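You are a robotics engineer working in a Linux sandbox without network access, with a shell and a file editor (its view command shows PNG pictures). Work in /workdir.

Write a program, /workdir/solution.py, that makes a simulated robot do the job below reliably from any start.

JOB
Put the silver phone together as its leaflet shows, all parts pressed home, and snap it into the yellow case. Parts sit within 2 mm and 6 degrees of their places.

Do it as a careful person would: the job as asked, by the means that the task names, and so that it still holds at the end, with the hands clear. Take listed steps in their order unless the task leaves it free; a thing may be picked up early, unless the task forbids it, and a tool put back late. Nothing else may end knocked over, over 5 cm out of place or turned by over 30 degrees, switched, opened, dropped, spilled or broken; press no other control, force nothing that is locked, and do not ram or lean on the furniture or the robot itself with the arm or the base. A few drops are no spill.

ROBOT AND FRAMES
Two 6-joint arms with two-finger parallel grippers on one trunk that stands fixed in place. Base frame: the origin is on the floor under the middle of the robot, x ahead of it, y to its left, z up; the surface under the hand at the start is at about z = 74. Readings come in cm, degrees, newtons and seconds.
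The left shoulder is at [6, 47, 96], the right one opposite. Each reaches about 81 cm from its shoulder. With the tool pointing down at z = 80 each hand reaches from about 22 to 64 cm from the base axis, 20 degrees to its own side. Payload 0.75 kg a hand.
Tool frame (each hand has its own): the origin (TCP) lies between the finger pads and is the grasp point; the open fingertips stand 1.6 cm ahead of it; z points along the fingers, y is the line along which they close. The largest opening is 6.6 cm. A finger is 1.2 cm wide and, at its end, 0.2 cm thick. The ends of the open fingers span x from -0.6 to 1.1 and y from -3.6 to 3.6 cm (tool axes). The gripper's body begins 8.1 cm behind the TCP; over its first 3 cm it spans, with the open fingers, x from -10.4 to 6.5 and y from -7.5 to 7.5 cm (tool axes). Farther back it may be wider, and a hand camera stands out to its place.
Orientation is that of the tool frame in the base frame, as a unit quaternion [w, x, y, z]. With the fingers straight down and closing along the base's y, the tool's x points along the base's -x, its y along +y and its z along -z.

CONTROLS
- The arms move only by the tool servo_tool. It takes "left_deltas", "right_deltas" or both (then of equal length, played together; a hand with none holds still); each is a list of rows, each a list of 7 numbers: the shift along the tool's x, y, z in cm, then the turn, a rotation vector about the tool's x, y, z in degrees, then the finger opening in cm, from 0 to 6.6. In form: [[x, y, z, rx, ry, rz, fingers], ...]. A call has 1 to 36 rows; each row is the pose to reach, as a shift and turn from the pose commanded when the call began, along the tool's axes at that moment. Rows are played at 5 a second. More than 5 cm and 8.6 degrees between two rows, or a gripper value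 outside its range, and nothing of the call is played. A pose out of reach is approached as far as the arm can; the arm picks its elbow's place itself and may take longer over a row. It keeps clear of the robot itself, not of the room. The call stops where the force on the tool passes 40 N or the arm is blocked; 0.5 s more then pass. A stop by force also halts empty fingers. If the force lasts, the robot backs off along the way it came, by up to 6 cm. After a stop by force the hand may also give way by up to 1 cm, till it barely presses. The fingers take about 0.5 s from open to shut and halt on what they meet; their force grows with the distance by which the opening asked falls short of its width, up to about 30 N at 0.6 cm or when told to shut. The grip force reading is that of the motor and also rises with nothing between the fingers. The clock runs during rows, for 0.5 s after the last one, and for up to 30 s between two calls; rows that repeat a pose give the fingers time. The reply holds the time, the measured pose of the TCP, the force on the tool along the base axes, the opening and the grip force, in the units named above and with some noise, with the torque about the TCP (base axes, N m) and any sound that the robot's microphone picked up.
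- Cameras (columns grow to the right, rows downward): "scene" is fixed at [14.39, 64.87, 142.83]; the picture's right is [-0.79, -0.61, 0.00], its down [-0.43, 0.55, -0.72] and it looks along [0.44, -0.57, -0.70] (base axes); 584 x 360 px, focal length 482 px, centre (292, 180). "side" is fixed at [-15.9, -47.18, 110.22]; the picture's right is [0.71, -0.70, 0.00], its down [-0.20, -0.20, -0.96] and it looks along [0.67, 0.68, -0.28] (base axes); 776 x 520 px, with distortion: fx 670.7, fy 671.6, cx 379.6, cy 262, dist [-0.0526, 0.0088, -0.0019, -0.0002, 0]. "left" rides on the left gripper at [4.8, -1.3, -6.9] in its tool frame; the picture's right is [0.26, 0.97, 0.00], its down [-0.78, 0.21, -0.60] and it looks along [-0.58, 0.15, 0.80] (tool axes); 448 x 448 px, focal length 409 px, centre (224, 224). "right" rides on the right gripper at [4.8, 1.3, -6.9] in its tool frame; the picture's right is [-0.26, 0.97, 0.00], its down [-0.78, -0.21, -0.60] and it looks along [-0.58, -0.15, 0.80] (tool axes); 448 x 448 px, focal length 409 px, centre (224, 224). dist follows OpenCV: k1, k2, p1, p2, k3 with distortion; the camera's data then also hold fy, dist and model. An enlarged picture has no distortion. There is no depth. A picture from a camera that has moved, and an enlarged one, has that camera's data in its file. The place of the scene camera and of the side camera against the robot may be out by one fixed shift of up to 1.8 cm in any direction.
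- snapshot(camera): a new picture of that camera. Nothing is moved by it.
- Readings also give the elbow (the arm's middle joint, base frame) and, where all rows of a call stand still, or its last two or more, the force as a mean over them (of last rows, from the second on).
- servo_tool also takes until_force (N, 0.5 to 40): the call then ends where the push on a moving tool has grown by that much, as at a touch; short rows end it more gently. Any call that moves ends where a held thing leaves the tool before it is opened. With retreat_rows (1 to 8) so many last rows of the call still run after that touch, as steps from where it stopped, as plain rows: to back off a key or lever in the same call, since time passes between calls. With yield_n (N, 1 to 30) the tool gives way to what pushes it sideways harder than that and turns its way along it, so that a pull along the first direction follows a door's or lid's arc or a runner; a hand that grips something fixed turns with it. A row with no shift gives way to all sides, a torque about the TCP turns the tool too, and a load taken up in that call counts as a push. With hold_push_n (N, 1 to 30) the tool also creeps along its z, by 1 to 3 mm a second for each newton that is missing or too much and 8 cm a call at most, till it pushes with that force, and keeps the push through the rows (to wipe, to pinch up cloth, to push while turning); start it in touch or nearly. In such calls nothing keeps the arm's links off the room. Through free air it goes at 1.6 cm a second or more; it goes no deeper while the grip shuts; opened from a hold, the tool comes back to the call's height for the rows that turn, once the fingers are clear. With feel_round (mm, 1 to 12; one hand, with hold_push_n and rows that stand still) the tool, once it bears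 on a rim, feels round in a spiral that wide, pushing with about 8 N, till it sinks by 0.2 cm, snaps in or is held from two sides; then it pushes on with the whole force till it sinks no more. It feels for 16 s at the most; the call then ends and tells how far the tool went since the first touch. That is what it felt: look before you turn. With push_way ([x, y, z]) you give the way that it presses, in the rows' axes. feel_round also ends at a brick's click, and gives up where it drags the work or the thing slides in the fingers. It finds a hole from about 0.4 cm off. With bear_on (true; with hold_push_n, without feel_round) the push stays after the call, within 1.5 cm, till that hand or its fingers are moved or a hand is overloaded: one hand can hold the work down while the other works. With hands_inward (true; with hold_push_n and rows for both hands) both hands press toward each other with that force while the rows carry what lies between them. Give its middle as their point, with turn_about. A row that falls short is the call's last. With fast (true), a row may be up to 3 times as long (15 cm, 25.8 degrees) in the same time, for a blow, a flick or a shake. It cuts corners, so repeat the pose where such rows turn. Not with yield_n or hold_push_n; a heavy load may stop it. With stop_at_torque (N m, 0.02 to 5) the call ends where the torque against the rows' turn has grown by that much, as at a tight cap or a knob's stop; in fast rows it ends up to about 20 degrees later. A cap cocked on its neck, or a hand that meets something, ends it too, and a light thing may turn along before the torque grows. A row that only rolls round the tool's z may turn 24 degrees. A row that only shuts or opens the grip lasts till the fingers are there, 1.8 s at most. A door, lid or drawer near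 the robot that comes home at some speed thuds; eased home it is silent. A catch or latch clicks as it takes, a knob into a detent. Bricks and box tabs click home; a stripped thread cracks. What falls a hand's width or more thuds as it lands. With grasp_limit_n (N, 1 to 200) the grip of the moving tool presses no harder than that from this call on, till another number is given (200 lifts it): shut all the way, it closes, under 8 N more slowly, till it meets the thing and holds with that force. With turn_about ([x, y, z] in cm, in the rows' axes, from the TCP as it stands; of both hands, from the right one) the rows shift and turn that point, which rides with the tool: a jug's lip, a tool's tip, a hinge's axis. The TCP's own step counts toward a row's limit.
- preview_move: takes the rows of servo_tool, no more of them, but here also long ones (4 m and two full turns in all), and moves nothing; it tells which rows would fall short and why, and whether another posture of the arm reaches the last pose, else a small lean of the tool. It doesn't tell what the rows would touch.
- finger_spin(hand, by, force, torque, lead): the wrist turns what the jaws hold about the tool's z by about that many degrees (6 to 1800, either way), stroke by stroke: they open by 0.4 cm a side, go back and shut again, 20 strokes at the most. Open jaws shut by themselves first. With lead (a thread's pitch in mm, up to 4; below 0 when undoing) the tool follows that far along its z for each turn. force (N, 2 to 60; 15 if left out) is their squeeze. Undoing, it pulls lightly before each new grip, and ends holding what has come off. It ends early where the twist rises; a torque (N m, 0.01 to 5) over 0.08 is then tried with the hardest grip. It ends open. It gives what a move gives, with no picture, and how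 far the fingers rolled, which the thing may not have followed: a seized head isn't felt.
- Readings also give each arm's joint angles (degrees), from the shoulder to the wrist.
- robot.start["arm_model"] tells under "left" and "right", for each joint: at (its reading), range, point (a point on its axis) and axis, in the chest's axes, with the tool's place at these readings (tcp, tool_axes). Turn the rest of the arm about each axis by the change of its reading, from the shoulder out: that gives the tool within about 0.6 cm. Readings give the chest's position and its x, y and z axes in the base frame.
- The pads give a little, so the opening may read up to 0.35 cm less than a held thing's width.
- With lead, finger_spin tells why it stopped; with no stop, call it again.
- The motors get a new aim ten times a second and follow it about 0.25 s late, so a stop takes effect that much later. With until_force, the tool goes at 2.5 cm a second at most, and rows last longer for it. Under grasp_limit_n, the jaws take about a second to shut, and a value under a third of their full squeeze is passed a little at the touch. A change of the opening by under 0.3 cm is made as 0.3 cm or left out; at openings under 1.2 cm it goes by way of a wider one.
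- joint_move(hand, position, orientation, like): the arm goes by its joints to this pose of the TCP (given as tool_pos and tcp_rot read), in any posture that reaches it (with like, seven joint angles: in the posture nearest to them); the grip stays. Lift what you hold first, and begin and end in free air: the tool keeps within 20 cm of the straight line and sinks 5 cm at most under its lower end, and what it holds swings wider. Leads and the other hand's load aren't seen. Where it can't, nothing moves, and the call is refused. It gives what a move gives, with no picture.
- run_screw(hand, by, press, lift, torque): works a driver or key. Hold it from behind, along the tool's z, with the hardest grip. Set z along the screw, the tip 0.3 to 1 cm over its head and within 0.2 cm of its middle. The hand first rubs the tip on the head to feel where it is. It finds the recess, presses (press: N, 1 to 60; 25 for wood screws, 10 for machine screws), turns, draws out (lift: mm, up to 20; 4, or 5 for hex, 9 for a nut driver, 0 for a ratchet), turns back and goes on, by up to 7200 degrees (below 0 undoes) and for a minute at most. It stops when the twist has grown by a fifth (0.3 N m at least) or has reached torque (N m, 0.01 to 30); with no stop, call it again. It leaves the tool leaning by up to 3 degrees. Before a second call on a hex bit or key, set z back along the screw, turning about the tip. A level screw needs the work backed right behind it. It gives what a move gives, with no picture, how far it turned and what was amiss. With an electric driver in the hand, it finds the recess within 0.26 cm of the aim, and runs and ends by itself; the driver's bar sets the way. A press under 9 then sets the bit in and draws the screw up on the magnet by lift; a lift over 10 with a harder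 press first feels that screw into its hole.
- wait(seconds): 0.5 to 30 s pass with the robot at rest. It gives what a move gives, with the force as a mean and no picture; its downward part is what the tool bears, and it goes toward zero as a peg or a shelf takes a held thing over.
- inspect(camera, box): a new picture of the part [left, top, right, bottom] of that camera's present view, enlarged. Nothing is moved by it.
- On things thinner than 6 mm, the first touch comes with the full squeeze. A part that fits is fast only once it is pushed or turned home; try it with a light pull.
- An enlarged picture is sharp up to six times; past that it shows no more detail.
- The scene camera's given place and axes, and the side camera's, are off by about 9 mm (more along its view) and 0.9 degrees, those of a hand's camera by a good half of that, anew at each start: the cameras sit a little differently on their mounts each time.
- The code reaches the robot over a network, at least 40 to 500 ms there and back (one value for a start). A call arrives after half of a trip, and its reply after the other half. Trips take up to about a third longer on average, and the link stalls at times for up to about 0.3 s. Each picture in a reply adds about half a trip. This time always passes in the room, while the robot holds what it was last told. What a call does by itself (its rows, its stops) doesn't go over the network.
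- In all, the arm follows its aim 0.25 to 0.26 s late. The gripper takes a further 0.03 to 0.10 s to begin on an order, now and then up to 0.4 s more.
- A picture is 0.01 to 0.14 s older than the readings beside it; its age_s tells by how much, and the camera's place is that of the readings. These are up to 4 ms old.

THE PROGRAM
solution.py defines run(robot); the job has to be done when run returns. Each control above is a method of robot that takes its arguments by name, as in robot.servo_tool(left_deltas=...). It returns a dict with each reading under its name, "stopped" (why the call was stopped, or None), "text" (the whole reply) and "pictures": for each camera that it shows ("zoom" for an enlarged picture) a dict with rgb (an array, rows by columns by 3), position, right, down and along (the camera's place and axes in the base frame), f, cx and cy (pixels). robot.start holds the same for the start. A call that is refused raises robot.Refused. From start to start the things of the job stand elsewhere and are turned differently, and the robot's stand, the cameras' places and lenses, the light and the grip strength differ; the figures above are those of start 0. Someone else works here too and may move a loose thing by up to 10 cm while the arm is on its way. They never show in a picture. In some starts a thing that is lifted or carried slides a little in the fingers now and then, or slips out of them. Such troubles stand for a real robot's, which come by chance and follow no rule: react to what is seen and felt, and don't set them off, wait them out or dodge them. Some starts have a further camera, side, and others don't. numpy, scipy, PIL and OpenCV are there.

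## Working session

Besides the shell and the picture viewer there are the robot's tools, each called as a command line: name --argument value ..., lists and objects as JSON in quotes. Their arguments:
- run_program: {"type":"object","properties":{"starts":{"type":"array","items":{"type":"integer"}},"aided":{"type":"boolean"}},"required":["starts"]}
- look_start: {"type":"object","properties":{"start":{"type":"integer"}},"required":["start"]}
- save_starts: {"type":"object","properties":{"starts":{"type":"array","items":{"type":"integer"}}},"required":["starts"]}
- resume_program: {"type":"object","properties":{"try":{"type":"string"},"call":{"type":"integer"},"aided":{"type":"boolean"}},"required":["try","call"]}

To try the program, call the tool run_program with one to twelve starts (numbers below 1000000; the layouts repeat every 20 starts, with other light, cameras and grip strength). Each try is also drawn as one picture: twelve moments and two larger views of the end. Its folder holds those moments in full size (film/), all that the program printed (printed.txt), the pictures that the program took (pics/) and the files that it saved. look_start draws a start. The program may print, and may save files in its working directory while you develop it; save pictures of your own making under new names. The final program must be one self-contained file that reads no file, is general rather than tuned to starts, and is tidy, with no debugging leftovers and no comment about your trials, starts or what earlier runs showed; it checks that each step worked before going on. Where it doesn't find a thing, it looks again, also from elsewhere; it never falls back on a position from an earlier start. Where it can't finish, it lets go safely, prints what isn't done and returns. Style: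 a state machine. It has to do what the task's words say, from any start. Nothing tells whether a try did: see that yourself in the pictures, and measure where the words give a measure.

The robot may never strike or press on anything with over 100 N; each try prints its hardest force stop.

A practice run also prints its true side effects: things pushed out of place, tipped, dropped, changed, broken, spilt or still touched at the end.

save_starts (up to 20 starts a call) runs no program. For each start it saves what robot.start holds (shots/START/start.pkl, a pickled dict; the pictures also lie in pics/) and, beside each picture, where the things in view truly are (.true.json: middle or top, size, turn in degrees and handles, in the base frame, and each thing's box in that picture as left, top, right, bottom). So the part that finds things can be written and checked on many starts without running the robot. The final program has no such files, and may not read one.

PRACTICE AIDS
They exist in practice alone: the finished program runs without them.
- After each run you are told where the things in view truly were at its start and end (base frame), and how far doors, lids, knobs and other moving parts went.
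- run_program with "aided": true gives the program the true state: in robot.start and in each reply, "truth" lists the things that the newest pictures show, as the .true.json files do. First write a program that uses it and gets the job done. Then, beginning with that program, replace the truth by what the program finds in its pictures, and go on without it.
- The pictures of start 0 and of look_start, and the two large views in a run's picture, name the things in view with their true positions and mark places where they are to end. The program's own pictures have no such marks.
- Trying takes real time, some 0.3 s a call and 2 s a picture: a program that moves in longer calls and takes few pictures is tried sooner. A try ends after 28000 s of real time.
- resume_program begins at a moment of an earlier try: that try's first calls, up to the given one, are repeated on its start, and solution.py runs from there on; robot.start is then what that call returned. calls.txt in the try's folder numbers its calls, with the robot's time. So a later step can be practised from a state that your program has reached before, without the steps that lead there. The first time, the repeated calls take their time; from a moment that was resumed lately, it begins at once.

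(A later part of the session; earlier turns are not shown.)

```bash
cd /workdir && cat src/f_map.py src/g_find.py src/h_bench.py
```

```text
# ---------------------------------------------------------------- where things lie, and how the arms err

ARM_DOUBT = np.array([1.5, 1, 1, 3, 3, 3, 0.1, 0.1, 0.1, 0.5, 0.5, 0.7, 0.5, 0.5, 0.2])
PLAY = np.array([0.07, 0.07, 0.07, 0.15, 0.15, 0.15])       # what a calibrated hand may still be out by
SIZE_DOUBT = 0.0006     # by how much a thing may look too large, in radians


class Map:
    """A Kalman filter over the errors of both arms and the poses of the things."""

    def __init__(self, arms, things):
        self.arms, self.things = arms, things
        self.slot = {arm: np.arange(15) + 15 * k for k, arm in enumerate(arms)}
        self.slot.update({thing: np.arange(6) + 15 * len(arms) + 6 * k for k, thing in enumerate(things)})
        self.doubt = np.diag(np.r_[np.tile(ARM_DOUBT, len(arms)), np.ones(6 * len(things))] ** 2)

    def place(self, thing, T, spread):
        i = self.slot[thing]
        self.doubt[i], self.doubt[:, i] = 0, 0
        self.doubt[i, i] = np.square(spread)
        thing.T = T

    def loosen(self, item, spread):
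        i = self.slot[item]
        self.doubt[i, i] += np.square(spread)

    def predict(self, arm, q, thing):
        """The thing in the camera's axes, its change with the filter's state, and the covariance of the hand's play."""
        hand = arm.hand_at(q)
        T = inv(hand @ arm.mount) @ thing.T
        H = np.zeros((6, len(self.doubt)))
        H[:, self.slot[thing]] = np.eye(6)
        H[:, self.slot[arm]] = np.transpose([between(T, inv(arm.hand_at(q, arm.errors + step) @ arm.mount) @ thing.T)
                                             for step in 0.01 * np.eye(15)]) / 0.01
        G = H[:, self.slot[arm][6:12]]
        return T, H, G @ np.diag(PLAY ** 2) @ G.T

    def spread(self, arm, q, thing):
        T, H, play = self.predict(arm, q, thing)
        return np.sqrt(np.diag(H @ self.doubt @ H.T + play))

    def learn(self, arm, q, thing, found):
        """Takes in a fit of the thing in a picture from these joint angles."""
        info, pull = found.info / 6, found.pull / 6
        total = np.zeros(len(self.doubt))
        for _ in range(3):
            T, H, play = self.predict(arm, q, thing)
            ray = np.r_[inv(T)[:3, 3], 0, 0, 0]
            play += np.outer(ray, ray) * (SIZE_DOUBT * norm(ray) / thing.size.max()) ** 2
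            gain = self.doubt @ H.T @ np.linalg.inv(np.eye(6) + info @ (H @ self.doubt @ H.T + play))
            step = gain @ (info @ (between(T, found.T) + H @ total) + pull) - total
            total += step
            for item in self.arms:
                item.errors = item.errors + step[self.slot[item]]
            for item in self.things:
                if item.T is not None:
                    item.T = nudge(item.T, step[self.slot[item]])
        self.doubt -= gain @ info @ H @ self.doubt
        self.doubt = (self.doubt + self.doubt.T) / 2


# ---------------------------------------------------------------- finding things in a hand's pictures

ADRIFT = np.array([1.5, 1.5, 0.8, 8, 8, 6])     # how little is known of a thing that may lie on others
FLAT = np.array([1.5, 1.5, 0.03, 0.1, 0.1, 6])  # and of one that lies flat on something known


def camera_of(picture):
    return picture.arm.hand_at(picture.q) @ picture.arm.mount


def middle_of(picture):
    """The spot of the table in the middle of the picture."""
    C = camera_of(picture)
    return C[:3, 3] + C[:3, 2] * (TABLE - C[2, 3]) / C[2, 2]


def refine(picture, shape, guess, spread, reach):
    """Fits the shape from this guess, whose edges may be 'reach' cm out."""
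    finest = max(0.02, 1.5 * guess[2, 3] / picture.f)
    steps = max(3, math.ceil(math.log(max(reach, finest) / finest) / math.log(1.7)) + 1)
    return fit([picture], shape, guess, spread, np.geomspace(max(reach, finest), finest, steps))


def hunt(picture, thing, plane, half, swing, lifts, spread, count=3, coarse=1.0, shape=None):
    """Fits of the thing, the best first, within 'half' cm and 'swing' degrees of a pose on or near a plane (base frame)."""
    shape, plane = shape or thing.shape, inv(camera_of(picture)) @ plane
    cell = coarse * max(0.04 + 0.012 * thing.size.max() * min(1, half / 3), 1.6 * norm(plane[:3, 3]) / picture.f)
    step = math.degrees(3.5 * cell / norm(thing.size[:2]))
    swing = min(swing, thing.turns / 2)
    yaws = np.linspace(-swing, swing, 2 * math.ceil(swing / step) + 1)
    seeds = [seed for lift in lifts for seed in search(picture, shape, plane @ pose((0, 0, lift)), half, yaws, cell, count)]
    seeds.sort(key=lambda seed: -seed[0])
    fits = [refine(picture, shape, T, spread, 2.5 * cell) for _, T in seeds[:count + len(lifts) // 2] if T[2, 3] > 3]
    return sorted(fits, key=lambda found: -found.merit)


def right_way_round(picture, thing, found, spread):
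    """The best of the ways in which the thing's outline could lie there."""
    square = thing.size[0] < 1.4 * thing.size[1] and thing.size[1] < 1.4 * thing.size[0]
    turns = [turn for turn in range(0, thing.turns, 90 if square else 180) if turn]
    twins = [refine(picture, thing.shape, found.T @ flat(0, 0, 0, turn), spread, 0.12) for turn in turns]
    return max([found] + twins, key=lambda twin: twin.merit)


# ---------------------------------------------------------------- the bench: what lies where

CELL = 0.5      # the pitch of a grid over the table
GRID = np.mgrid[12:76:CELL, -52:52:CELL].transpose(1, 2, 0)


def cells_in(*outlines):
    chart = np.zeros(GRID.shape[:2], np.uint8)
    for outline in outlines:
        cv2.fillConvexPoly(chart, np.round((outline - GRID[0, 0])[:, ::-1] / CELL * 16).astype(np.int32), 1, shift=4)
    return chart > 0


class Lost(Trouble):
    def __init__(self, thing):
        super().__init__("the " + thing.name + " isn't where it was")
        thing.lost = True


class Bench:
    """Keeps track of the things, and takes the hands over them."""

    def __init__(self, robot):
        self.arms = [Arm(robot, side) for side in ("left", "right")]
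        self.case = make_case()
        self.frame = make_frame(self.case)
        self.parts = make_parts(self.frame)
        self.battery = self.parts[-2]
        self.loose = [self.case, self.frame, *self.parts]       # things that aren't yet fast in another
        self.boards, self.pad, self.risers = [make_board(), make_board()], make_riser(self.battery.size), []
        self.map = Map(self.arms, [*self.boards, self.pad, *self.loose])
        self.area = None        # the outline of the table's part that the job takes up
        self.usable = None      # the cells within that outline, and those round it that are bare table

    def lying(self, *apart):
        """The things whose places on the table are known."""
        carried = [arm.load for arm in self.arms]
        return [thing for thing in [*self.boards, self.pad, *self.risers, *self.loose]
                if not thing.lost and thing not in apart and thing not in carried]

    def lying_on(self, thing, *apart):
        """The loose things that lie on this one."""
        upper = []
        for other in self.lying(thing, *apart):
            area, common = cv2.intersectConvexConvex(thing.footprint(), other.footprint())
            if other in self.loose and area > 0.02:
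                spot = common.reshape(-1, 2).mean(0)
                a, b = [T[2, 3] - T[:2, 2] @ (spot - T[:2, 3]) / T[2, 2] for T in (thing.T, other.T)]
                upper += [other] * bool(b - a > math.copysign(0.22, other.size.max() - thing.size.max()))
        return upper

    # Moves over the things.

    def ceiling(self):
        tops = [carry(thing.T, thing.corners())[:, 2].max() for thing in self.lying()]
        return max([TABLE + 2.0, *tops]) + 1.6

    def rise(self, arm):
        hang = 0 if arm.load is None else arm.hand[2, 3] - carry(arm.hand @ arm.held, arm.load.corners())[:, 2].min()
        short = self.ceiling() + max(hang, 0) - arm.hand[2, 3]
        if short > 0.6:
            arm.glide(raised(arm.hand, short), stride=2)
        if not arm.aim_known:
            arm.swing(raised(arm.hand, 2))

    def park(self, arm):
        if not arm.parked:
            self.rise(arm)
            arm.glide(arm.berth)
            arm.parked = True

    def travel(self, arm, hand, grip=None):
        """Takes a hand over everything to this pose, with the other hand out of its way."""
        for other in self.arms:
            if other is not arm:
                self.park(other)
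        arm.parked = False
        if not arm.aim_known or norm(arm.hand[:2, 3] - hand[:2, 3]) > 1 or norm(between(arm.hand, hand)[3:]) > 10:
            self.rise(arm)
        arm.glide(hand, grip, 4 if arm.load is None else 3)

    def hover(self, arm, hand, height, grip=None):
        self.travel(arm, raised(hand, max(height, self.ceiling() + 0.3 - hand[2, 3])), grip)

    def peer(self, point, distance, swing=0.0, arm=None):
        """A picture of this spot, taken with the hand that is best placed for it."""
        for arm in [arm] if arm else sorted(self.arms, key=lambda a: norm(a.shoulder - point) + 30 * (a.load is not None)):
            hand = arm.viewpoint(point, distance, swing * np.sign(arm.shoulder[1]))
            if hand is not None:
                self.travel(arm, hand, OPEN if arm.load is None else None)
                return arm.look()
        return None

    # Sightings.

    def shaded(self, picture, things=()):
        """The picture without these things, and without what the hand holds."""
        picture, arm = copy.copy(picture), picture.arm
        picture.clear = picture.clear.copy()
        for thing in things:
            picture.cover(carry(inv(camera_of(picture)) @ thing.T, thing.corners(0.08)), 2)
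        if arm.load is not None:
            picture.cover(carry(inv(arm.mount) @ arm.held, arm.load.corners(0.03)), 2)
        return picture

    def ground(self, T):
        """The height of the table, board or riser on which a thing with about this pose may lie flat."""
        spot = tuple(map(float, T[:2, 3]))
        if all(cv2.pointPolygonTest(board.footprint(), spot, False) < 0 for board in self.boards):
            return TABLE
        return TABLE + min((BOARD_TOP, RISER_TOP), key=lambda z: abs(TABLE + z - T[2, 3]))

    def note(self, picture, thing, found):
        """Takes a sighting into the map, and gives the pose that it shows."""
        T = camera_of(picture) @ found.T
        level, size = self.ground(T), thing.size.max()
        borne = any(cv2.intersectConvexConvex(thing.footprint(0, T), other.footprint())[0] > 0.02
                    for other in self.lying(thing) if other in self.loose and other.size.max() > size)
        lies_flat = not borne and abs(T[2, 3] - level) < 0.22 + 0.6 / size and tilt_of(T) < 1.2 + 6 / size
        moved = thing.lost or not (lies_flat and thing.level) or abs(thing.T[2, 3] - level) > 0.2 or np.any(
            np.abs(between(thing.T, T)[[0, 1, 5]]) > 3 * self.map.spread(picture.arm, picture.q, thing)[[0, 1, 5]] + (0, 0, 1))
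        if not moved:
            self.map.loosen(thing, (0.1, 0.1, 0, 0, 0, 0.5))
        elif lies_flat:
            self.map.place(thing, flat(T[0, 3], T[1, 3], level, yaw_of(T)), FLAT)
        else:
            self.map.place(thing, T, ADRIFT)
        self.map.learn(picture.arm, picture.q, thing, found)
        thing.lost, thing.level = False, lies_flat
        return camera_of(picture) @ found.T

    def measure(self, arm, thing, half, picture=None, under=None, height=0.25):
        """The pose of a thing under the hand, which should be within 'half' cm of where it was, and 'height' cm as high.

        A part that has just been laid in its seat there is named as 'under'."""
        picture = self.shaded(picture or arm.look(carry(thing.T, thing.corners(half))), self.lying_on(thing, under))
        shape = under and Shape(thing.outlines_beside(under), thing.spacing, thing.blocks)
        tilt = 0.4 if thing.level else 4
        lifts = (-height, 0, height) if height > 0.15 else (0,)
        fits = hunt(picture, thing, thing.T, half, 3 + 2 * half, lifts, (0.3, 0.3, 0.6 * height, tilt, tilt, 3), 2, shape=shape)
        if not fits or fits[0].score < 0.6 or fits[0].seen < 0.1:
            raise Lost(thing)
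        return self.note(picture, thing, fits[0])

    def follow(self, arm, thing, T, picture=None):
        """Mends a pose that this hand has only just measured, by whatever a new picture shows of the thing."""
        picture = self.shaded(picture or arm.look(carry(T, thing.corners(0.5))), self.lying_on(thing))
        tilt = 0.3 if thing.level else 2
        found = refine(picture, thing.shape, inv(camera_of(picture)) @ T, (0.08, 0.08, 0.05, tilt, tilt, 0.5), 0.15)
        if found.seen < 0.04:
            return T
        return camera_of(picture) @ found.T if found.score > 0.65 else self.measure(arm, thing, 0.8, picture)

    def pick_out(self, picture, thing, plane, half):
        """Looks for the thing in a picture that was just taken, and makes sure of it in enlarged ones."""
        sightings, picture = [], self.shaded(picture)
        for rough in hunt(picture, thing, plane, half, 180, (0,), ADRIFT * (1, 1, 0.6, 1, 1, 1), 4):
            T = camera_of(picture) @ rough.T
            taken = any(norm(T[:2, 3] - other.T[:2, 3]) < 0.8 and abs(other.size.max() - thing.size.max()) < 2
                        for other in self.lying(thing) if other in self.loose)
            if rough.merit < 0.25 or taken or not TABLE - 1.5 < T[2, 3] < TABLE + 3:
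                continue
            zoom = self.shaded(picture.arm.look(carry(T, thing.corners(0.7))))
            fits = [refine(zoom, thing.shape, inv(camera_of(zoom)) @ T, ADRIFT, 0.3)]
            fits += hunt(zoom, thing, flat(*T[:3, 3], yaw_of(T)), 0.8, 180 if thing.size.max() < 3 else 6, (-0.5, 0.5), ADRIFT, 2)
            found = right_way_round(zoom, thing, max(fits, key=lambda f: f.merit), ADRIFT)
            T = camera_of(zoom) @ found.T
            if TABLE - 0.7 < T[2, 3] < TABLE + 2.5 and tilt_of(T) < 35:
                sightings.append((found.merit, zoom, found))
                if found.merit > 0.82:
                    break
        merit, zoom, found = max(sightings, key=lambda s: s[0], default=(0, None, None))
        if merit < 0.62:
            return False
        self.note(zoom, thing, found)
        return True

    def seek(self, thing):
        """Looks for a thing round where it was last seen, and then all over the bench."""
        distance, pitch = (26, 13) if thing.size.max() < 5.5 else (33, 16)
        low, high = self.area.min(0) - 3, self.area.max(0) + 3
        last = (low + high) / 2 if thing.T is None else thing.T[:2, 3]
        lines = [np.linspace(a + pitch / 2, b - pitch / 2, math.ceil((b - a) / pitch)) for a, b in zip(low, high)]
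        spots = sorted(itertools.product(*lines), key=lambda spot: norm(spot - last))
        for swing, spot in [(0, last), (-50, last), *[(swing, spot) for swing in (0, -50) for spot in spots]]:
            picture = self.peer(np.array([*spot, TABLE + 0.6]), distance, swing)
            if picture and self.pick_out(picture, thing, pose((*spot, TABLE + 0.6)), distance / 2):
                return
        raise Trouble("the " + thing.name + " is nowhere to be seen")

    # The first look round.

    def survey(self):
        for arm in self.arms:
            self.park(arm)
        pictures = [self.peer(np.array([x, math.copysign(y, arm.shoulder[1]), TABLE]), 40, arm=arm)
                    for arm in self.arms for x, y in ((33, 6), (50, 6), (50, 28), (33, 28))]
        pictures = [picture for picture in pictures if picture]
        self.find_boards(pictures)
        for thing in (self.frame, self.case, self.battery):
            self.find_roughly(pictures, thing)
        small = [part for part in self.parts if part is not self.battery]
        for swing, board in itertools.product((-55, 35), sorted(self.boards, key=lambda b: b.T[1, 3])):
            picture = self.peer(board.T[:3, 3], 29, swing)
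            found = refine(picture, board.shape, inv(camera_of(picture)) @ board.T, ADRIFT, 0.8)
            if found.score > 0.8:
                self.map.learn(picture.arm, picture.q, board, found)
            self.find_on_board(picture, board, small)
        for thing in (self.battery, self.case, self.frame):
            self.area = cv2.convexHull(np.vstack([other.footprint() for other in self.lying()])).reshape(-1, 2)
            self.seek(thing)
        self.chart_table(pictures)

    def chart_table(self, pictures):
        """Marks as usable what has the tint of the table between the things."""
        self.area = cv2.convexHull(np.vstack([thing.footprint() for thing in self.lying()])).reshape(-1, 2)
        between_things = (cells_in(self.area) & ~cells_in(*[thing.footprint(1.5) for thing in self.lying()])).ravel()
        spots = np.c_[GRID.reshape(-1, 2), np.full(GRID.size // 2, TABLE)]
        views, votes = np.zeros(len(spots)), np.zeros(len(spots))
        for picture in pictures:
            pixels = picture.project(carry(inv(camera_of(picture)), spots))
            shown = picture.shows(pixels)
            if np.sum(shown & between_things) > 40:
                colour = picture.blurred(1)[tuple(pixels[shown].astype(int).T[::-1])] + 3
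                tint = colour / colour.sum(1, keepdims=True)
                views[shown] += 1
                votes[shown] += np.linalg.norm(tint - np.median(tint[between_things[shown]], axis=0), axis=1) < 0.04
        self.usable = cells_in(self.area) | (votes > 0.6 * views).reshape(GRID.shape[:2])

    def find_boards(self, pictures):
        """Finds the two boards. They lie flat, so each sight of them tells how the arm errs."""
        sightings = [(found, picture) for picture in pictures
                     for found in hunt(picture, self.boards[0], pose(middle_of(picture)), 20, 45, (-2, 0, 2), (2, 2, 2.5, 5, 5, 5), 3, 2.2)
                     if found.score > 0.84 and found.seen > 0.45]
        used = set()
        for found, picture in sorted(sightings, key=lambda s: -s[0].merit):
            T = camera_of(picture) @ found.T
            board = next((b for b in self.boards if b.lost or norm(b.T[:2, 3] - T[:2, 3]) < 8), None)
            if board is None or (board, picture) in used:
                continue
            used.add((board, picture))
            if board.lost:
                self.map.place(board, flat(T[0, 3], T[1, 3], TABLE, yaw_of(T)), (4, 4, 0.02, 0.05, 0.05, 10))
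                board.lost = False
            turn = flat(0, 0, 0, 90 * round((yaw_of(board.T) - yaw_of(T)) / 90))
            self.map.learn(picture.arm, picture.q, board, refine(picture, board.shape, found.T @ turn, (1, 1, 1, 3, 3, 3), 0.15))
        if any(board.lost for board in self.boards):
            raise Trouble("the parts boards weren't found")

    def find_roughly(self, pictures, thing):
        """Notes where the thing seems to be, for a closer look."""
        middle, best = np.mean([board.T[:2, 3] for board in self.boards], axis=0), 0.4
        for picture in sorted(pictures, key=lambda p: norm(middle_of(p)[:2] - middle)):
            for found in hunt(picture, thing, pose(middle_of(picture)), 22, 180, (0.2,), ADRIFT, 2):
                T = camera_of(picture) @ found.T
                if found.merit > best and np.all(np.abs(T[:2, 3] - middle) < (25, 36)):
                    best, thing.T = found.merit, T
            if best > 0.88:
                break

    def find_on_board(self, picture, board, parts):
        """Picks out those of the parts that lie on this board, and the risers there."""
        for part in sorted(parts, key=lambda p: -p.size.max()):
            if part.lost and self.pick_out(picture, part, raised(board.T, RISER_TOP), 8.5) and part.T[2, 3] > TABLE + 1:
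                riser = make_riser(part.size)
                riser.T, riser.lost = flat(*part.T[:2, 3], TABLE + BOARD_TOP, yaw_of(part.T)), False
                self.risers.append(riser)
        if self.pad.lost:
            fits = hunt(picture, self.pad, raised(board.T, BOARD_TOP), 6.5, 90, (0,), FLAT, 1)
            if fits and fits[0].merit > 0.55:
                self.note(picture, self.pad, fits[0])
```

```bash
cd /workdir && cat src/i_plan.py src/j_job.py
```

```text
# ---------------------------------------------------------------- which hand takes a thing, how, and where to

REACH = 58.0        # the wrist's greatest planned distance from the shoulder
STEADY = 54.0       # and the distance up to which the arm is steady enough for fine work
SPARE = 12          # degrees that a plan leaves to the joints
BODY = np.array([(x, y, -9.7) for x in (-10.8, 6.6) for y in (-7.5, 7.5)])      # corners of the gripper's body
FINGER = np.array([(x, y, -h) for h in (0, 0.12, 0.25, 0.4, 0.6, 0.85, 1.2, 1.7, 2.4)
                   for x in np.linspace(-TIP_HALF + FAR_EDGE[0] * h, TIP_HALF + OUTER_EDGE[0] * h, 9 if h == 0 else 5)
                   for y in (0, TIP_THICK + OUTER_EDGE[1] * h)])
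LET_GO = 0.35       # by how much the jaws open to let a thing go


@dataclass
class Plan:
    thing: Thing
    arm: Arm
    grasp: Grasp
    cost: float
    site: np.ndarray = None     # where the thing is to be put down, unless that is its seat

    @property
    def goal(self):
        return self.thing.base.T @ self.thing.seat if self.site is None else self.site


class Planner:
    def __init__(self, bench):
        self.bench = bench
        self.shunned = []       # poses in which a hand has failed to take a thing

    def room(self, hand, opening, thing):
        """How far the fingers are from the table and from everything on it but this thing."""
        finger = FINGER + (0, opening / 2, 0)
        points = carry(hand, np.r_[finger, finger * (1, -1, 1)])
        room = points[:, 2].min() - TABLE
        for other in self.bench.lying(thing):
            if norm(other.T[:2, 3] - hand[:2, 3]) < norm(other.size) / 2 + opening / 2 + 3:
                inside, solids = carry(inv(other.T), points)[:, None], np.array(other.solids)
                room = min(room, np.maximum(solids[:, 0] - inside, inside - solids[:, 1]).max(2).min())
        return room

    def release_height(self, thing, hand, width, least):
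        """The least height over this pose at which the fingers can open without touching anything."""
        return next((lift for lift in least + np.arange(0, 1.5, 0.03)
                     if self.room(raised(hand, lift), width + LET_GO - 0.05, thing) > 0.03), least + 1.5)

    def strain(self, arm, hand):
        """What speaks against this pose: a stretched arm, or a gripper that hangs low or sticks out of the job's area."""
        body, area = carry(hand, BODY), self.bench.area
        if arm.stretch(hand) > REACH or body[:, 2].min() < TABLE + 4 or off_trunk(hand @ inv(TIP)) < 0:
            return math.inf
        beyond = max(0, *(body[:, :2].max(0) - area.max(0)), area[:, 1].min() - body[:, 1].min())
        return 0.1 * beyond + 0.05 * max(0, arm.stretch(hand) - STEADY + 2) ** 2

    @staticmethod
    def reaches(arm, hand):
        return all(arm.angles_for(raised(hand, z), SPARE) is not None for z in (0, 4))

    def transfer(self, thing, lean, site=None, reach=REACH):
        """The best way to take the thing to this site, or to its seat, leaning and reaching there no more than that."""
        best = Plan(thing, None, None, math.inf, site)
        goal = best.goal
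        options = [(grasp.cost + self.strain(arm, thing.T @ grasp.hand) + self.strain(arm, goal @ grasp.hand), arm, grasp)
                   for arm in self.bench.arms for grasp in thing.grasps
                   if abs(grasp.lean) <= lean and arm.stretch(goal @ grasp.hand) <= reach]
        for cost, arm, grasp in sorted(options, key=lambda option: option[0]):
            if cost >= best.cost:
                break
            take, put = thing.T @ grasp.hand, goal @ grasp.hand
            tight = min(self.room(take, opening, thing) for opening in (grasp.width, grasp.opening))
            if tight < -0.1:
                continue
            cost += 25 * max(0, 0.01 - tight) + 3 * max(0, 0.05 - self.room(raised(take, 0.15), grasp.opening + 0.5, thing))
            cost += 2 * sum(norm(between(take, old) * (1, 1, 3, 0.1, 0.1, 0.1)) < 0.7 for old in self.shunned)
            if cost < best.cost and self.reaches(arm, take) and self.reaches(arm, put):
                if site is None:
                    cost += 5 * (self.release_height(thing, put, grasp.width, thing.drop) - thing.drop)
                best = min(best, Plan(thing, arm, grasp, cost, site), key=lambda plan: plan.cost)
        return best if best.arm else None

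    def sites(self, thing, arms):
        """Free places within these arms' reach where the thing could be put down, each with a cost for being cramped."""
        taken = cells_in(*[other.footprint() for other in self.bench.lying(thing)])
        room = CELL * cv2.distanceTransform(np.pad(self.bench.usable & ~taken, 1).astype(np.uint8), cv2.DIST_L2, 5)[1:-1, 1:-1]
        spots = GRID[::3, ::3][room[::3, ::3] > thing.size[:2].min() / 2]
        spots = spots[[self.span(arms, pose((*spot, TABLE))) < REACH + 4 for spot in spots]]
        points = np.stack(np.meshgrid(*[np.linspace(-s / 2, s / 2, int(s) + 2) for s in thing.size[:2]]), -1).reshape(-1, 2)
        for yaw in yaw_of(thing.T) + np.arange(0, 360, 20):
            cells = np.round((spots[:, None] + points @ rot([0, 0, yaw])[:2, :2].T - GRID[0, 0]) / CELL).astype(int)
            gaps = room[tuple(cells.clip(0, np.array(room.shape) - 1).transpose(2, 0, 1))].min(1)
            for spot, gap in zip(spots[gaps > 0.9], gaps[gaps > 0.9]):
                yield 0.6 * max(0, 2 - gap), flat(*spot, TABLE, yaw)

    def shift(self, thing, drawback, sequel=lambda site: 0):
        """A plan that takes the thing to the free place with the least drawback, and with the cheapest sequel."""
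        ranked = [(cost + drawback(site) + 0.02 * norm(site[:2, 3] - thing.T[:2, 3]) + 0.004 * abs(yaw_of(site @ inv(thing.T))), site)
                  for cost, site in self.sites(thing, self.takers(thing, 35))]
        ranked.sort(key=lambda entry: entry[0])
        plans = []
        for cost, site in ranked[:12] + ranked[12:200:8] + ranked[200:1000:40] + ranked[1000::200]:
            plan = self.transfer(thing, 35, site)
            cost += plan.cost + sequel(site) if plan else math.inf
            if cost < math.inf:
                plans.append((cost, plan))
                if len(plans) == 8:
                    break
        return min(plans, key=lambda entry: entry[0])[1] if plans else None

    def takers(self, thing, lean):
        """The arms that can reach the thing."""
        return [arm for arm in self.bench.arms
                if any(abs(grasp.lean) <= lean and self.strain(arm, thing.T @ grasp.hand) < math.inf for grasp in thing.grasps)]

    @staticmethod
    def span(arms, T):
        """How far the nearest of these arms has to stretch to work upright at this place."""
        return min((norm(T[:3, 3] + (0, 0, 21.6) - arm.shoulder) for arm in arms), default=math.inf)

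    def awkward(self, arms, T):
        """How ill this place suits these arms: it may be far from them, or too near the trunk."""
        return float(np.interp(self.span(arms, T), (48, 52, STEADY, REACH, 66), (0, 0.3, 1, 2.5, 5)) + max(0, 28.5 - T[0, 3]))

    def set_aside(self, thing):
        frame = self.bench.frame.T
        arms = [arm for arm in self.bench.arms if self.span([arm], frame) < REACH] or self.bench.arms
        return self.shift(thing, lambda site: self.awkward(arms, site) - 0.1 * min(15, norm(site[:2, 3] - frame[:2, 3])))

    def bring_seat(self, steps, urgent):
        """A plan that brings the seats of these steps to the arms that can take their things, the first above all if that is urgent."""
        thing = steps[0]
        needs = [(self.takers(part, 35 if part is thing else 24) or self.bench.arms, part.seat, 3 if urgent and part is thing else 0.5)
                 for part in steps if part.base is thing.base and not part.lost]

        def drawback(site):
            return sum(weight * self.awkward(arms, site @ seat) for arms, seat, weight in needs)

        def sequel(site):
            plan = self.transfer(thing, 35, site @ thing.seat)
            return plan.cost if plan else math.inf

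        plan = self.shift(thing.base, drawback, sequel)
        return plan if plan and drawback(plan.site) < drawback(thing.base.T) - 1.2 else None

    def bring_thing(self, thing):
        """A plan that takes the thing to where an arm that works at its seat can reach it."""
        seat = thing.base.T @ thing.seat
        nearest = min(self.bench.arms, key=lambda arm: self.span([arm], seat))
        return self.shift(thing, lambda site: self.awkward([nearest], site))

    def poke(self, T, arm):
        """The hand, and its pose, that best presses at this place."""
        options = []
        for other, turn, lean in itertools.product(self.bench.arms, (0, 90, 180, 270), (0, 12, -12, 24, -24, 35, -35)):
            tilt = pose((0, 0, TIP_HALF * abs(math.sin(math.radians(lean)))), rot([0, lean, 0]))
            hand = flat(*T[:3, 3], yaw_of(T) + turn) @ tilt @ DOWN
            effort = 0.004 * norm(between(other.hand, hand)[3:]) + 0.5 * (other is not arm)
            options.append((self.strain(other, hand) + 0.1 * abs(lean) + effort, other, hand))
        for cost, other, hand in sorted(options, key=lambda option: option[0]):
            if cost < math.inf and self.reaches(other, hand):
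                return other, hand
        raise Trouble("no hand can press there")


# ---------------------------------------------------------------- the job, as a state machine

ASIDE = [(3, 6), (0, 6), (3, -6), (-3, 6), (0, -6), (-3, -6)]    # shifts of a hand whose load would hide the seat from its camera
SETBACKS = 10       # that are borne in one step
PRESSINGS = 3       # before a thing that won't go home is taken out again
PUSHES = (13, 20, 26)       # newtons with which a part is pressed, one after the other until it snaps in


class Job:
    """Each state is a method that does its share of the work and gives the next state."""

    def __init__(self, robot):
        self.robot, self.bench = robot, Bench(robot)
        self.planner = Planner(self.bench)
        self.steps = [*self.bench.parts, self.bench.frame]      # the things that have yet to go into their seats
        self.plan, self.origin = None, None
        self.arm = self.bench.arms[0]
        self.setbacks, self.seat_brought, self.pressings, self.flush = 0, False, 0, False
        self.seat, self.off = None, None        # the present step's seat as last seen, and how the thing lies in it

    def run(self, state=None):
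        state = state or self.survey
        while state:
            try:
                state = state()
            except (Trouble, self.robot.Refused) as trouble:
                print("Setback:", trouble)
                self.setbacks += 1
                state = self.back_off if self.setbacks < SETBACKS else self.give_up if state != self.give_up else None

    def survey(self):
        self.bench.survey()
        return self.choose

    def choose(self):
        """Decides what is moved next: the thing whose turn it is, or one that is in its way or out of reach."""
        if not self.steps:
            return self.finish
        bench, planner, thing = self.bench, self.planner, self.steps[0]
        for item in (thing.base, thing):
            if item.lost:
                bench.seek(item)
        if self.can_be_pressed(thing):
            return self.check
        in_the_way = bench.lying_on(thing.base, thing) + bench.lying_on(thing)
        if in_the_way:
            self.plan = planner.set_aside(in_the_way[0])
        else:
            self.plan = (thing is bench.parts[0] and not self.seat_brought and planner.bring_seat(self.steps, False)
                         or planner.transfer(thing, 12, reach=STEADY + 1)
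                         or not self.seat_brought and planner.bring_seat(self.steps, True)
                         or planner.transfer(thing, 35, reach=STEADY + 1)
                         or planner.transfer(thing, 35) or planner.bring_thing(thing))
        if self.plan is None:
            thing.lost = thing.base.lost = True
            raise Trouble("there is no way to move the " + thing.name)
        self.arm = self.plan.arm
        return self.size_up if self.plan.site is None and thing.wide else self.grasp

    def size_up(self):
        """Measures a seat that the thing will hide from the camera, with the hand as it will be held there."""
        thing, planned = self.plan.thing, self.plan.goal
        self.bench.hover(self.arm, planned @ self.plan.grasp.hand, 3, OPEN)
        self.seat = self.bench.measure(self.arm, thing.base, 2) @ thing.seat
        return self.grasp if norm(between(planned, self.seat)[:2]) < 1 else self.choose

    def grasp(self):
        bench, arm, thing, grasp = self.bench, self.arm, self.plan.thing, self.plan.grasp
        planned, play = thing.T, (grasp.opening - grasp.width) / 2
        bench.hover(arm, planned @ grasp.hand, 3, max(grasp.opening, 4.5))
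        T = bench.measure(arm, thing, 2)
        if norm(between(planned, T) * (1, 1, 2, 0.15, 0.15, 0.1)) > 1.2:
            self.setbacks += 0.5
            return self.choose
        over = lambda height: T @ pose((0, 0, height)) @ grasp.hand
        arm.glide(over(thing.size[2] + 0.7), grasp.opening, 1.2)
        T = bench.measure(arm, thing, 0.6, height=0.12 if thing.level else 0.25)
        arm.ease(over(thing.size[2] + 0.7), play / 2, 0.6, turn=2)
        arm.glide(over(0.05), stride=0.5)
        for _ in range(3):
            arm.ease(over(0), 0.12, 0.05, turn=2, tries=12)
            T = bench.follow(arm, thing, T)
            miss = carry(inv(T), arm.hand[:3, 3]) - grasp.hand[:3, 3]
            if norm(miss[:2]) < 0.2 and -0.1 < miss[2] < 0.065:
                break
        else:
            self.planner.shunned.append(over(0))
            raise Trouble("the fingers can't get beside the " + thing.name)
        self.origin = T
        arm.load, arm.held = thing, pose((0, between(over(0), arm.hand)[1], 0)) @ inv(arm.hand) @ T
        arm.jaws(grasp.width + 0.4)
        arm.jaws(0, grasp_limit_n=thing.squeeze)
        if not self.holding():
            self.planner.shunned.append(over(0))
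            raise Trouble("the fingers missed the " + thing.name)
        arm.glide(over(1.5), stride=0.8)
        bench.rise(arm)
        self.look_at_load(0.25)
        return self.lower

    def holding(self):
        return self.arm.load is not None and -0.45 < self.arm.opening - self.plan.grasp.width < 0.45 and self.arm.opening > 0.05

    def look_at_load(self, half, picture=None):
        """Measures how the thing sits between the fingers, for it may have slid."""
        arm, thing = self.arm, self.arm.load
        if not self.holding():
            raise Trouble("the " + thing.name + " has slipped out")
        picture = picture or arm.look(carry(arm.hand @ arm.held, thing.corners(0.5)))
        spread = (half, half, half / 2, 3, 3, 3)
        found = refine(picture, thing.shape, inv(arm.mount) @ arm.held, spread, half)
        if found.score < 0.8:
            plane = camera_of(picture) @ inv(arm.mount) @ arm.held
            found = max([found, *hunt(picture, thing, plane, 1.2, 4, (-0.3, 0, 0.2), (0.3, 0.3, 0.3, 9, 9, 3))], key=lambda f: f.merit)
        if found.score < 0.55:
            raise Trouble("the " + thing.name + " can't be made out between the fingers")
        arm.held = arm.mount @ found.T

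    def lower(self):
        """Brings the thing just over its seat or site, and lets it go there."""
        bench, arm, plan, thing = self.bench, self.arm, self.plan, self.plan.thing
        seating = plan.site is None
        if seating and thing.base.lost:
            bench.seek(thing.base)
        goal = plan.goal
        over = lambda height: raised(goal, height) @ inv(arm.held)
        if seating and thing.wide:
            goal = self.seat = self.peek_at_seat(over(0))
        bench.hover(arm, over(0), 3)
        if seating and not thing.wide:
            goal = bench.measure(arm, thing.base, 2, arm.look()) @ thing.seat
        self.look_at_load(0.15)
        height = self.planner.release_height(thing, over(0), plan.grasp.width, thing.drop if seating else 0.0) + 0.06
        arm.glide(over(height + 1.0), stride=1.2)
        arm.glide(over(height + 0.1), stride=0.5)
        across, turn = (0.055, np.clip(2.5 / thing.size.max(), 0.25, 1.2)) if seating else (0.5, 5)
        for _ in range(4):
            if seating:
                picture = arm.look(carry(goal, thing.corners(1.5)))
                self.look_at_load(0.1, picture)
                if not thing.wide:
                    goal = bench.follow(arm, thing.base, goal @ inv(thing.seat), picture) @ thing.seat
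            if arm.ease(over(height), across, 0.08, arm.held[:3, 3], turn) < (0.13 if seating else 1):
                break
        else:
            raise Trouble("the " + thing.name + " won't come to rest over its seat")
        self.let_go(goal, not seating)
        self.pressings = 0
        if seating:
            return self.check
        bench.rise(arm)
        arm.jaws(OPEN)
        self.seat_brought = thing is self.steps[0].base
        bench.measure(arm, thing, 1.5)
        return self.choose

    def peek_at_seat(self, hand):
        """Looks past a wide load to see whether its seat is still where it was."""
        bench, arm, thing = self.bench, self.arm, self.plan.thing
        shifts = [carry(hand, (x, y * np.sign(arm.mount[1, 3]), 0)) - hand[:3, 3] for x, y in ASIDE]
        views = [pose(shift * (1, 1, 0)) @ hand for shift in shifts]
        bench.hover(arm, next((view for view in views if self.planner.reaches(arm, view)), views[0]), 3)
        seat = bench.measure(arm, thing.base, 2, arm.look()) @ thing.seat
        return self.seat if norm(between(self.seat, seat) * (1, 1, 0, 0, 0, 0.15)) < 0.3 else seat

    def let_go(self, T, level=False):
        arm, thing = self.arm, self.arm.load
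        arm.jaws(max(arm.opening + LET_GO, 1.2))
        arm.load = None
        self.bench.map.place(thing, T, FLAT if level else ADRIFT)
        thing.level = level
        arm.glide(raised(arm.hand, 1.5), stride=0.8)

    def check(self):
        """Looks how the thing lies in its seat."""
        bench, thing = self.bench, self.steps[0]
        self.arm, hand = self.planner.poke(thing.T @ pose((0, 0, thing.size[2])), self.arm)
        bench.hover(self.arm, hand, 2.5, OPEN)
        picture = self.arm.look(carry(thing.T, thing.corners(2)))
        seen = thing.base.outlines_beside(thing)
        self.seat = (bench.measure(self.arm, thing.base, 1, picture, thing) if seen else thing.base.T) @ thing.seat
        thing.T = raised(self.seat, 0.03 if self.pressings else 0.15)
        self.off = between(self.seat, bench.measure(self.arm, thing, 1, picture, height=0.12))
        centred = norm(self.off[:2]) < 0.2 and abs(self.off[5]) < 5
        snapped = any(arm.snapped for arm in bench.arms)
        if self.pressings and (snapped and norm(self.off[:2]) < 0.4 or centred and self.flush and (not thing.snaps or self.pressings == PRESSINGS)):
            return self.next_step
        if self.can_be_pressed(thing):
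            return self.press
        raise Trouble("the " + thing.name + " isn't in its seat")

    def can_be_pressed(self, thing):
        off = between(thing.base.T @ thing.seat, thing.T)
        return self.pressings < PRESSINGS and norm(off[:2]) < 0.8 and off[2] < 0.6 and norm(off[3:5]) < 20 and abs(off[5]) < 12

    def press(self):
        """Presses the thing home. If it lies beside its seat, it is first slid in under a light push."""
        thing, off = self.steps[0], self.off * (1, 1, 0, 0, 0, 1)
        self.pressings += 1
        self.flush = True
        for along in (0, -4, 4) if thing.wide and self.pressings > 1 else (0,):
            spot = pose((along, 0, thing.size[2]))
            arm, hand = self.planner.poke(self.seat @ spot, self.arm)
            at = lambda share: nudge(self.seat, share * off) @ inv(self.seat) @ hand
            astray = along == 0 and (norm(off[:2]) > 0.12 or self.pressings > 1)
            self.bench.hover(arm, at(astray), 2.5, 0)
            arm.glide(raised(at(astray), 1.3), stride=1.2)
            arm.glide(raised(at(astray), 0.45), stride=0.5)
            arm.ease(raised(at(astray), 0.35), 0.1, 0.25, turn=5)
            self.arm = arm
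            if astray:
                beyond = -min(2, 0.15 / (norm(off[:2]) + 1e-3))
                arm.bear_down([(at(share), force) for share, force in [(1, 0), (1, 4), *[(t, 5) for t in np.linspace(1, beyond, 7)], (0, 5)]])
            for force in PUSHES:
                low = arm.bear_down([(hand, share * (force + self.pressings)) for share in np.linspace(0, 1, 6)])
                if arm.snapped:
                    break
            self.flush &= low < hand[2, 3] + 0.11
            arm.glide(raised(hand, 2), stride=1)
            if arm.snapped:
                break
        return self.check

    def next_step(self):
        thing = self.steps.pop(0)
        thing.base.take_in(thing)
        self.bench.loose.remove(thing)
        self.setbacks, self.seat_brought, self.pressings, self.planner.shunned = 0, False, 0, []
        for arm in self.bench.arms:
            arm.snapped = False
        print("Pressed home:", thing.name)
        return self.choose

    def back_off(self):
        """After a setback: gets the hand clear, and goes on with what it still holds or starts the move anew."""
        arm, thing = self.arm, self.arm.load
        if self.bench.area is None:
            return self.survey
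        if thing is not None and self.holding():
            self.bench.rise(arm)
            if self.setbacks % 3 == 0:
                self.plan = replace(self.plan, site=self.origin)
            return self.lower
        if thing is not None:
            thing.T, thing.lost, arm.load = arm.hand @ arm.held, True, None
            arm.jaws(arm.opening + 0.6)
        self.bench.rise(arm)
        return self.choose

    def give_up(self):
        print("Not done:", ", ".join(thing.name for thing in self.steps))
        if self.arm.load is not None:
            self.bench.hover(self.arm, self.origin @ inv(self.arm.held), 3)
            self.arm.glide(raised(self.origin, 0.2) @ inv(self.arm.held), stride=1)
            self.let_go(self.origin)
        return self.finish

    def finish(self):
        for arm in self.bench.arms:
            self.bench.park(arm)
        if not self.steps:
            print("The phone is put together and sits in its case.")


def run(robot):
    Job(robot).run()
```

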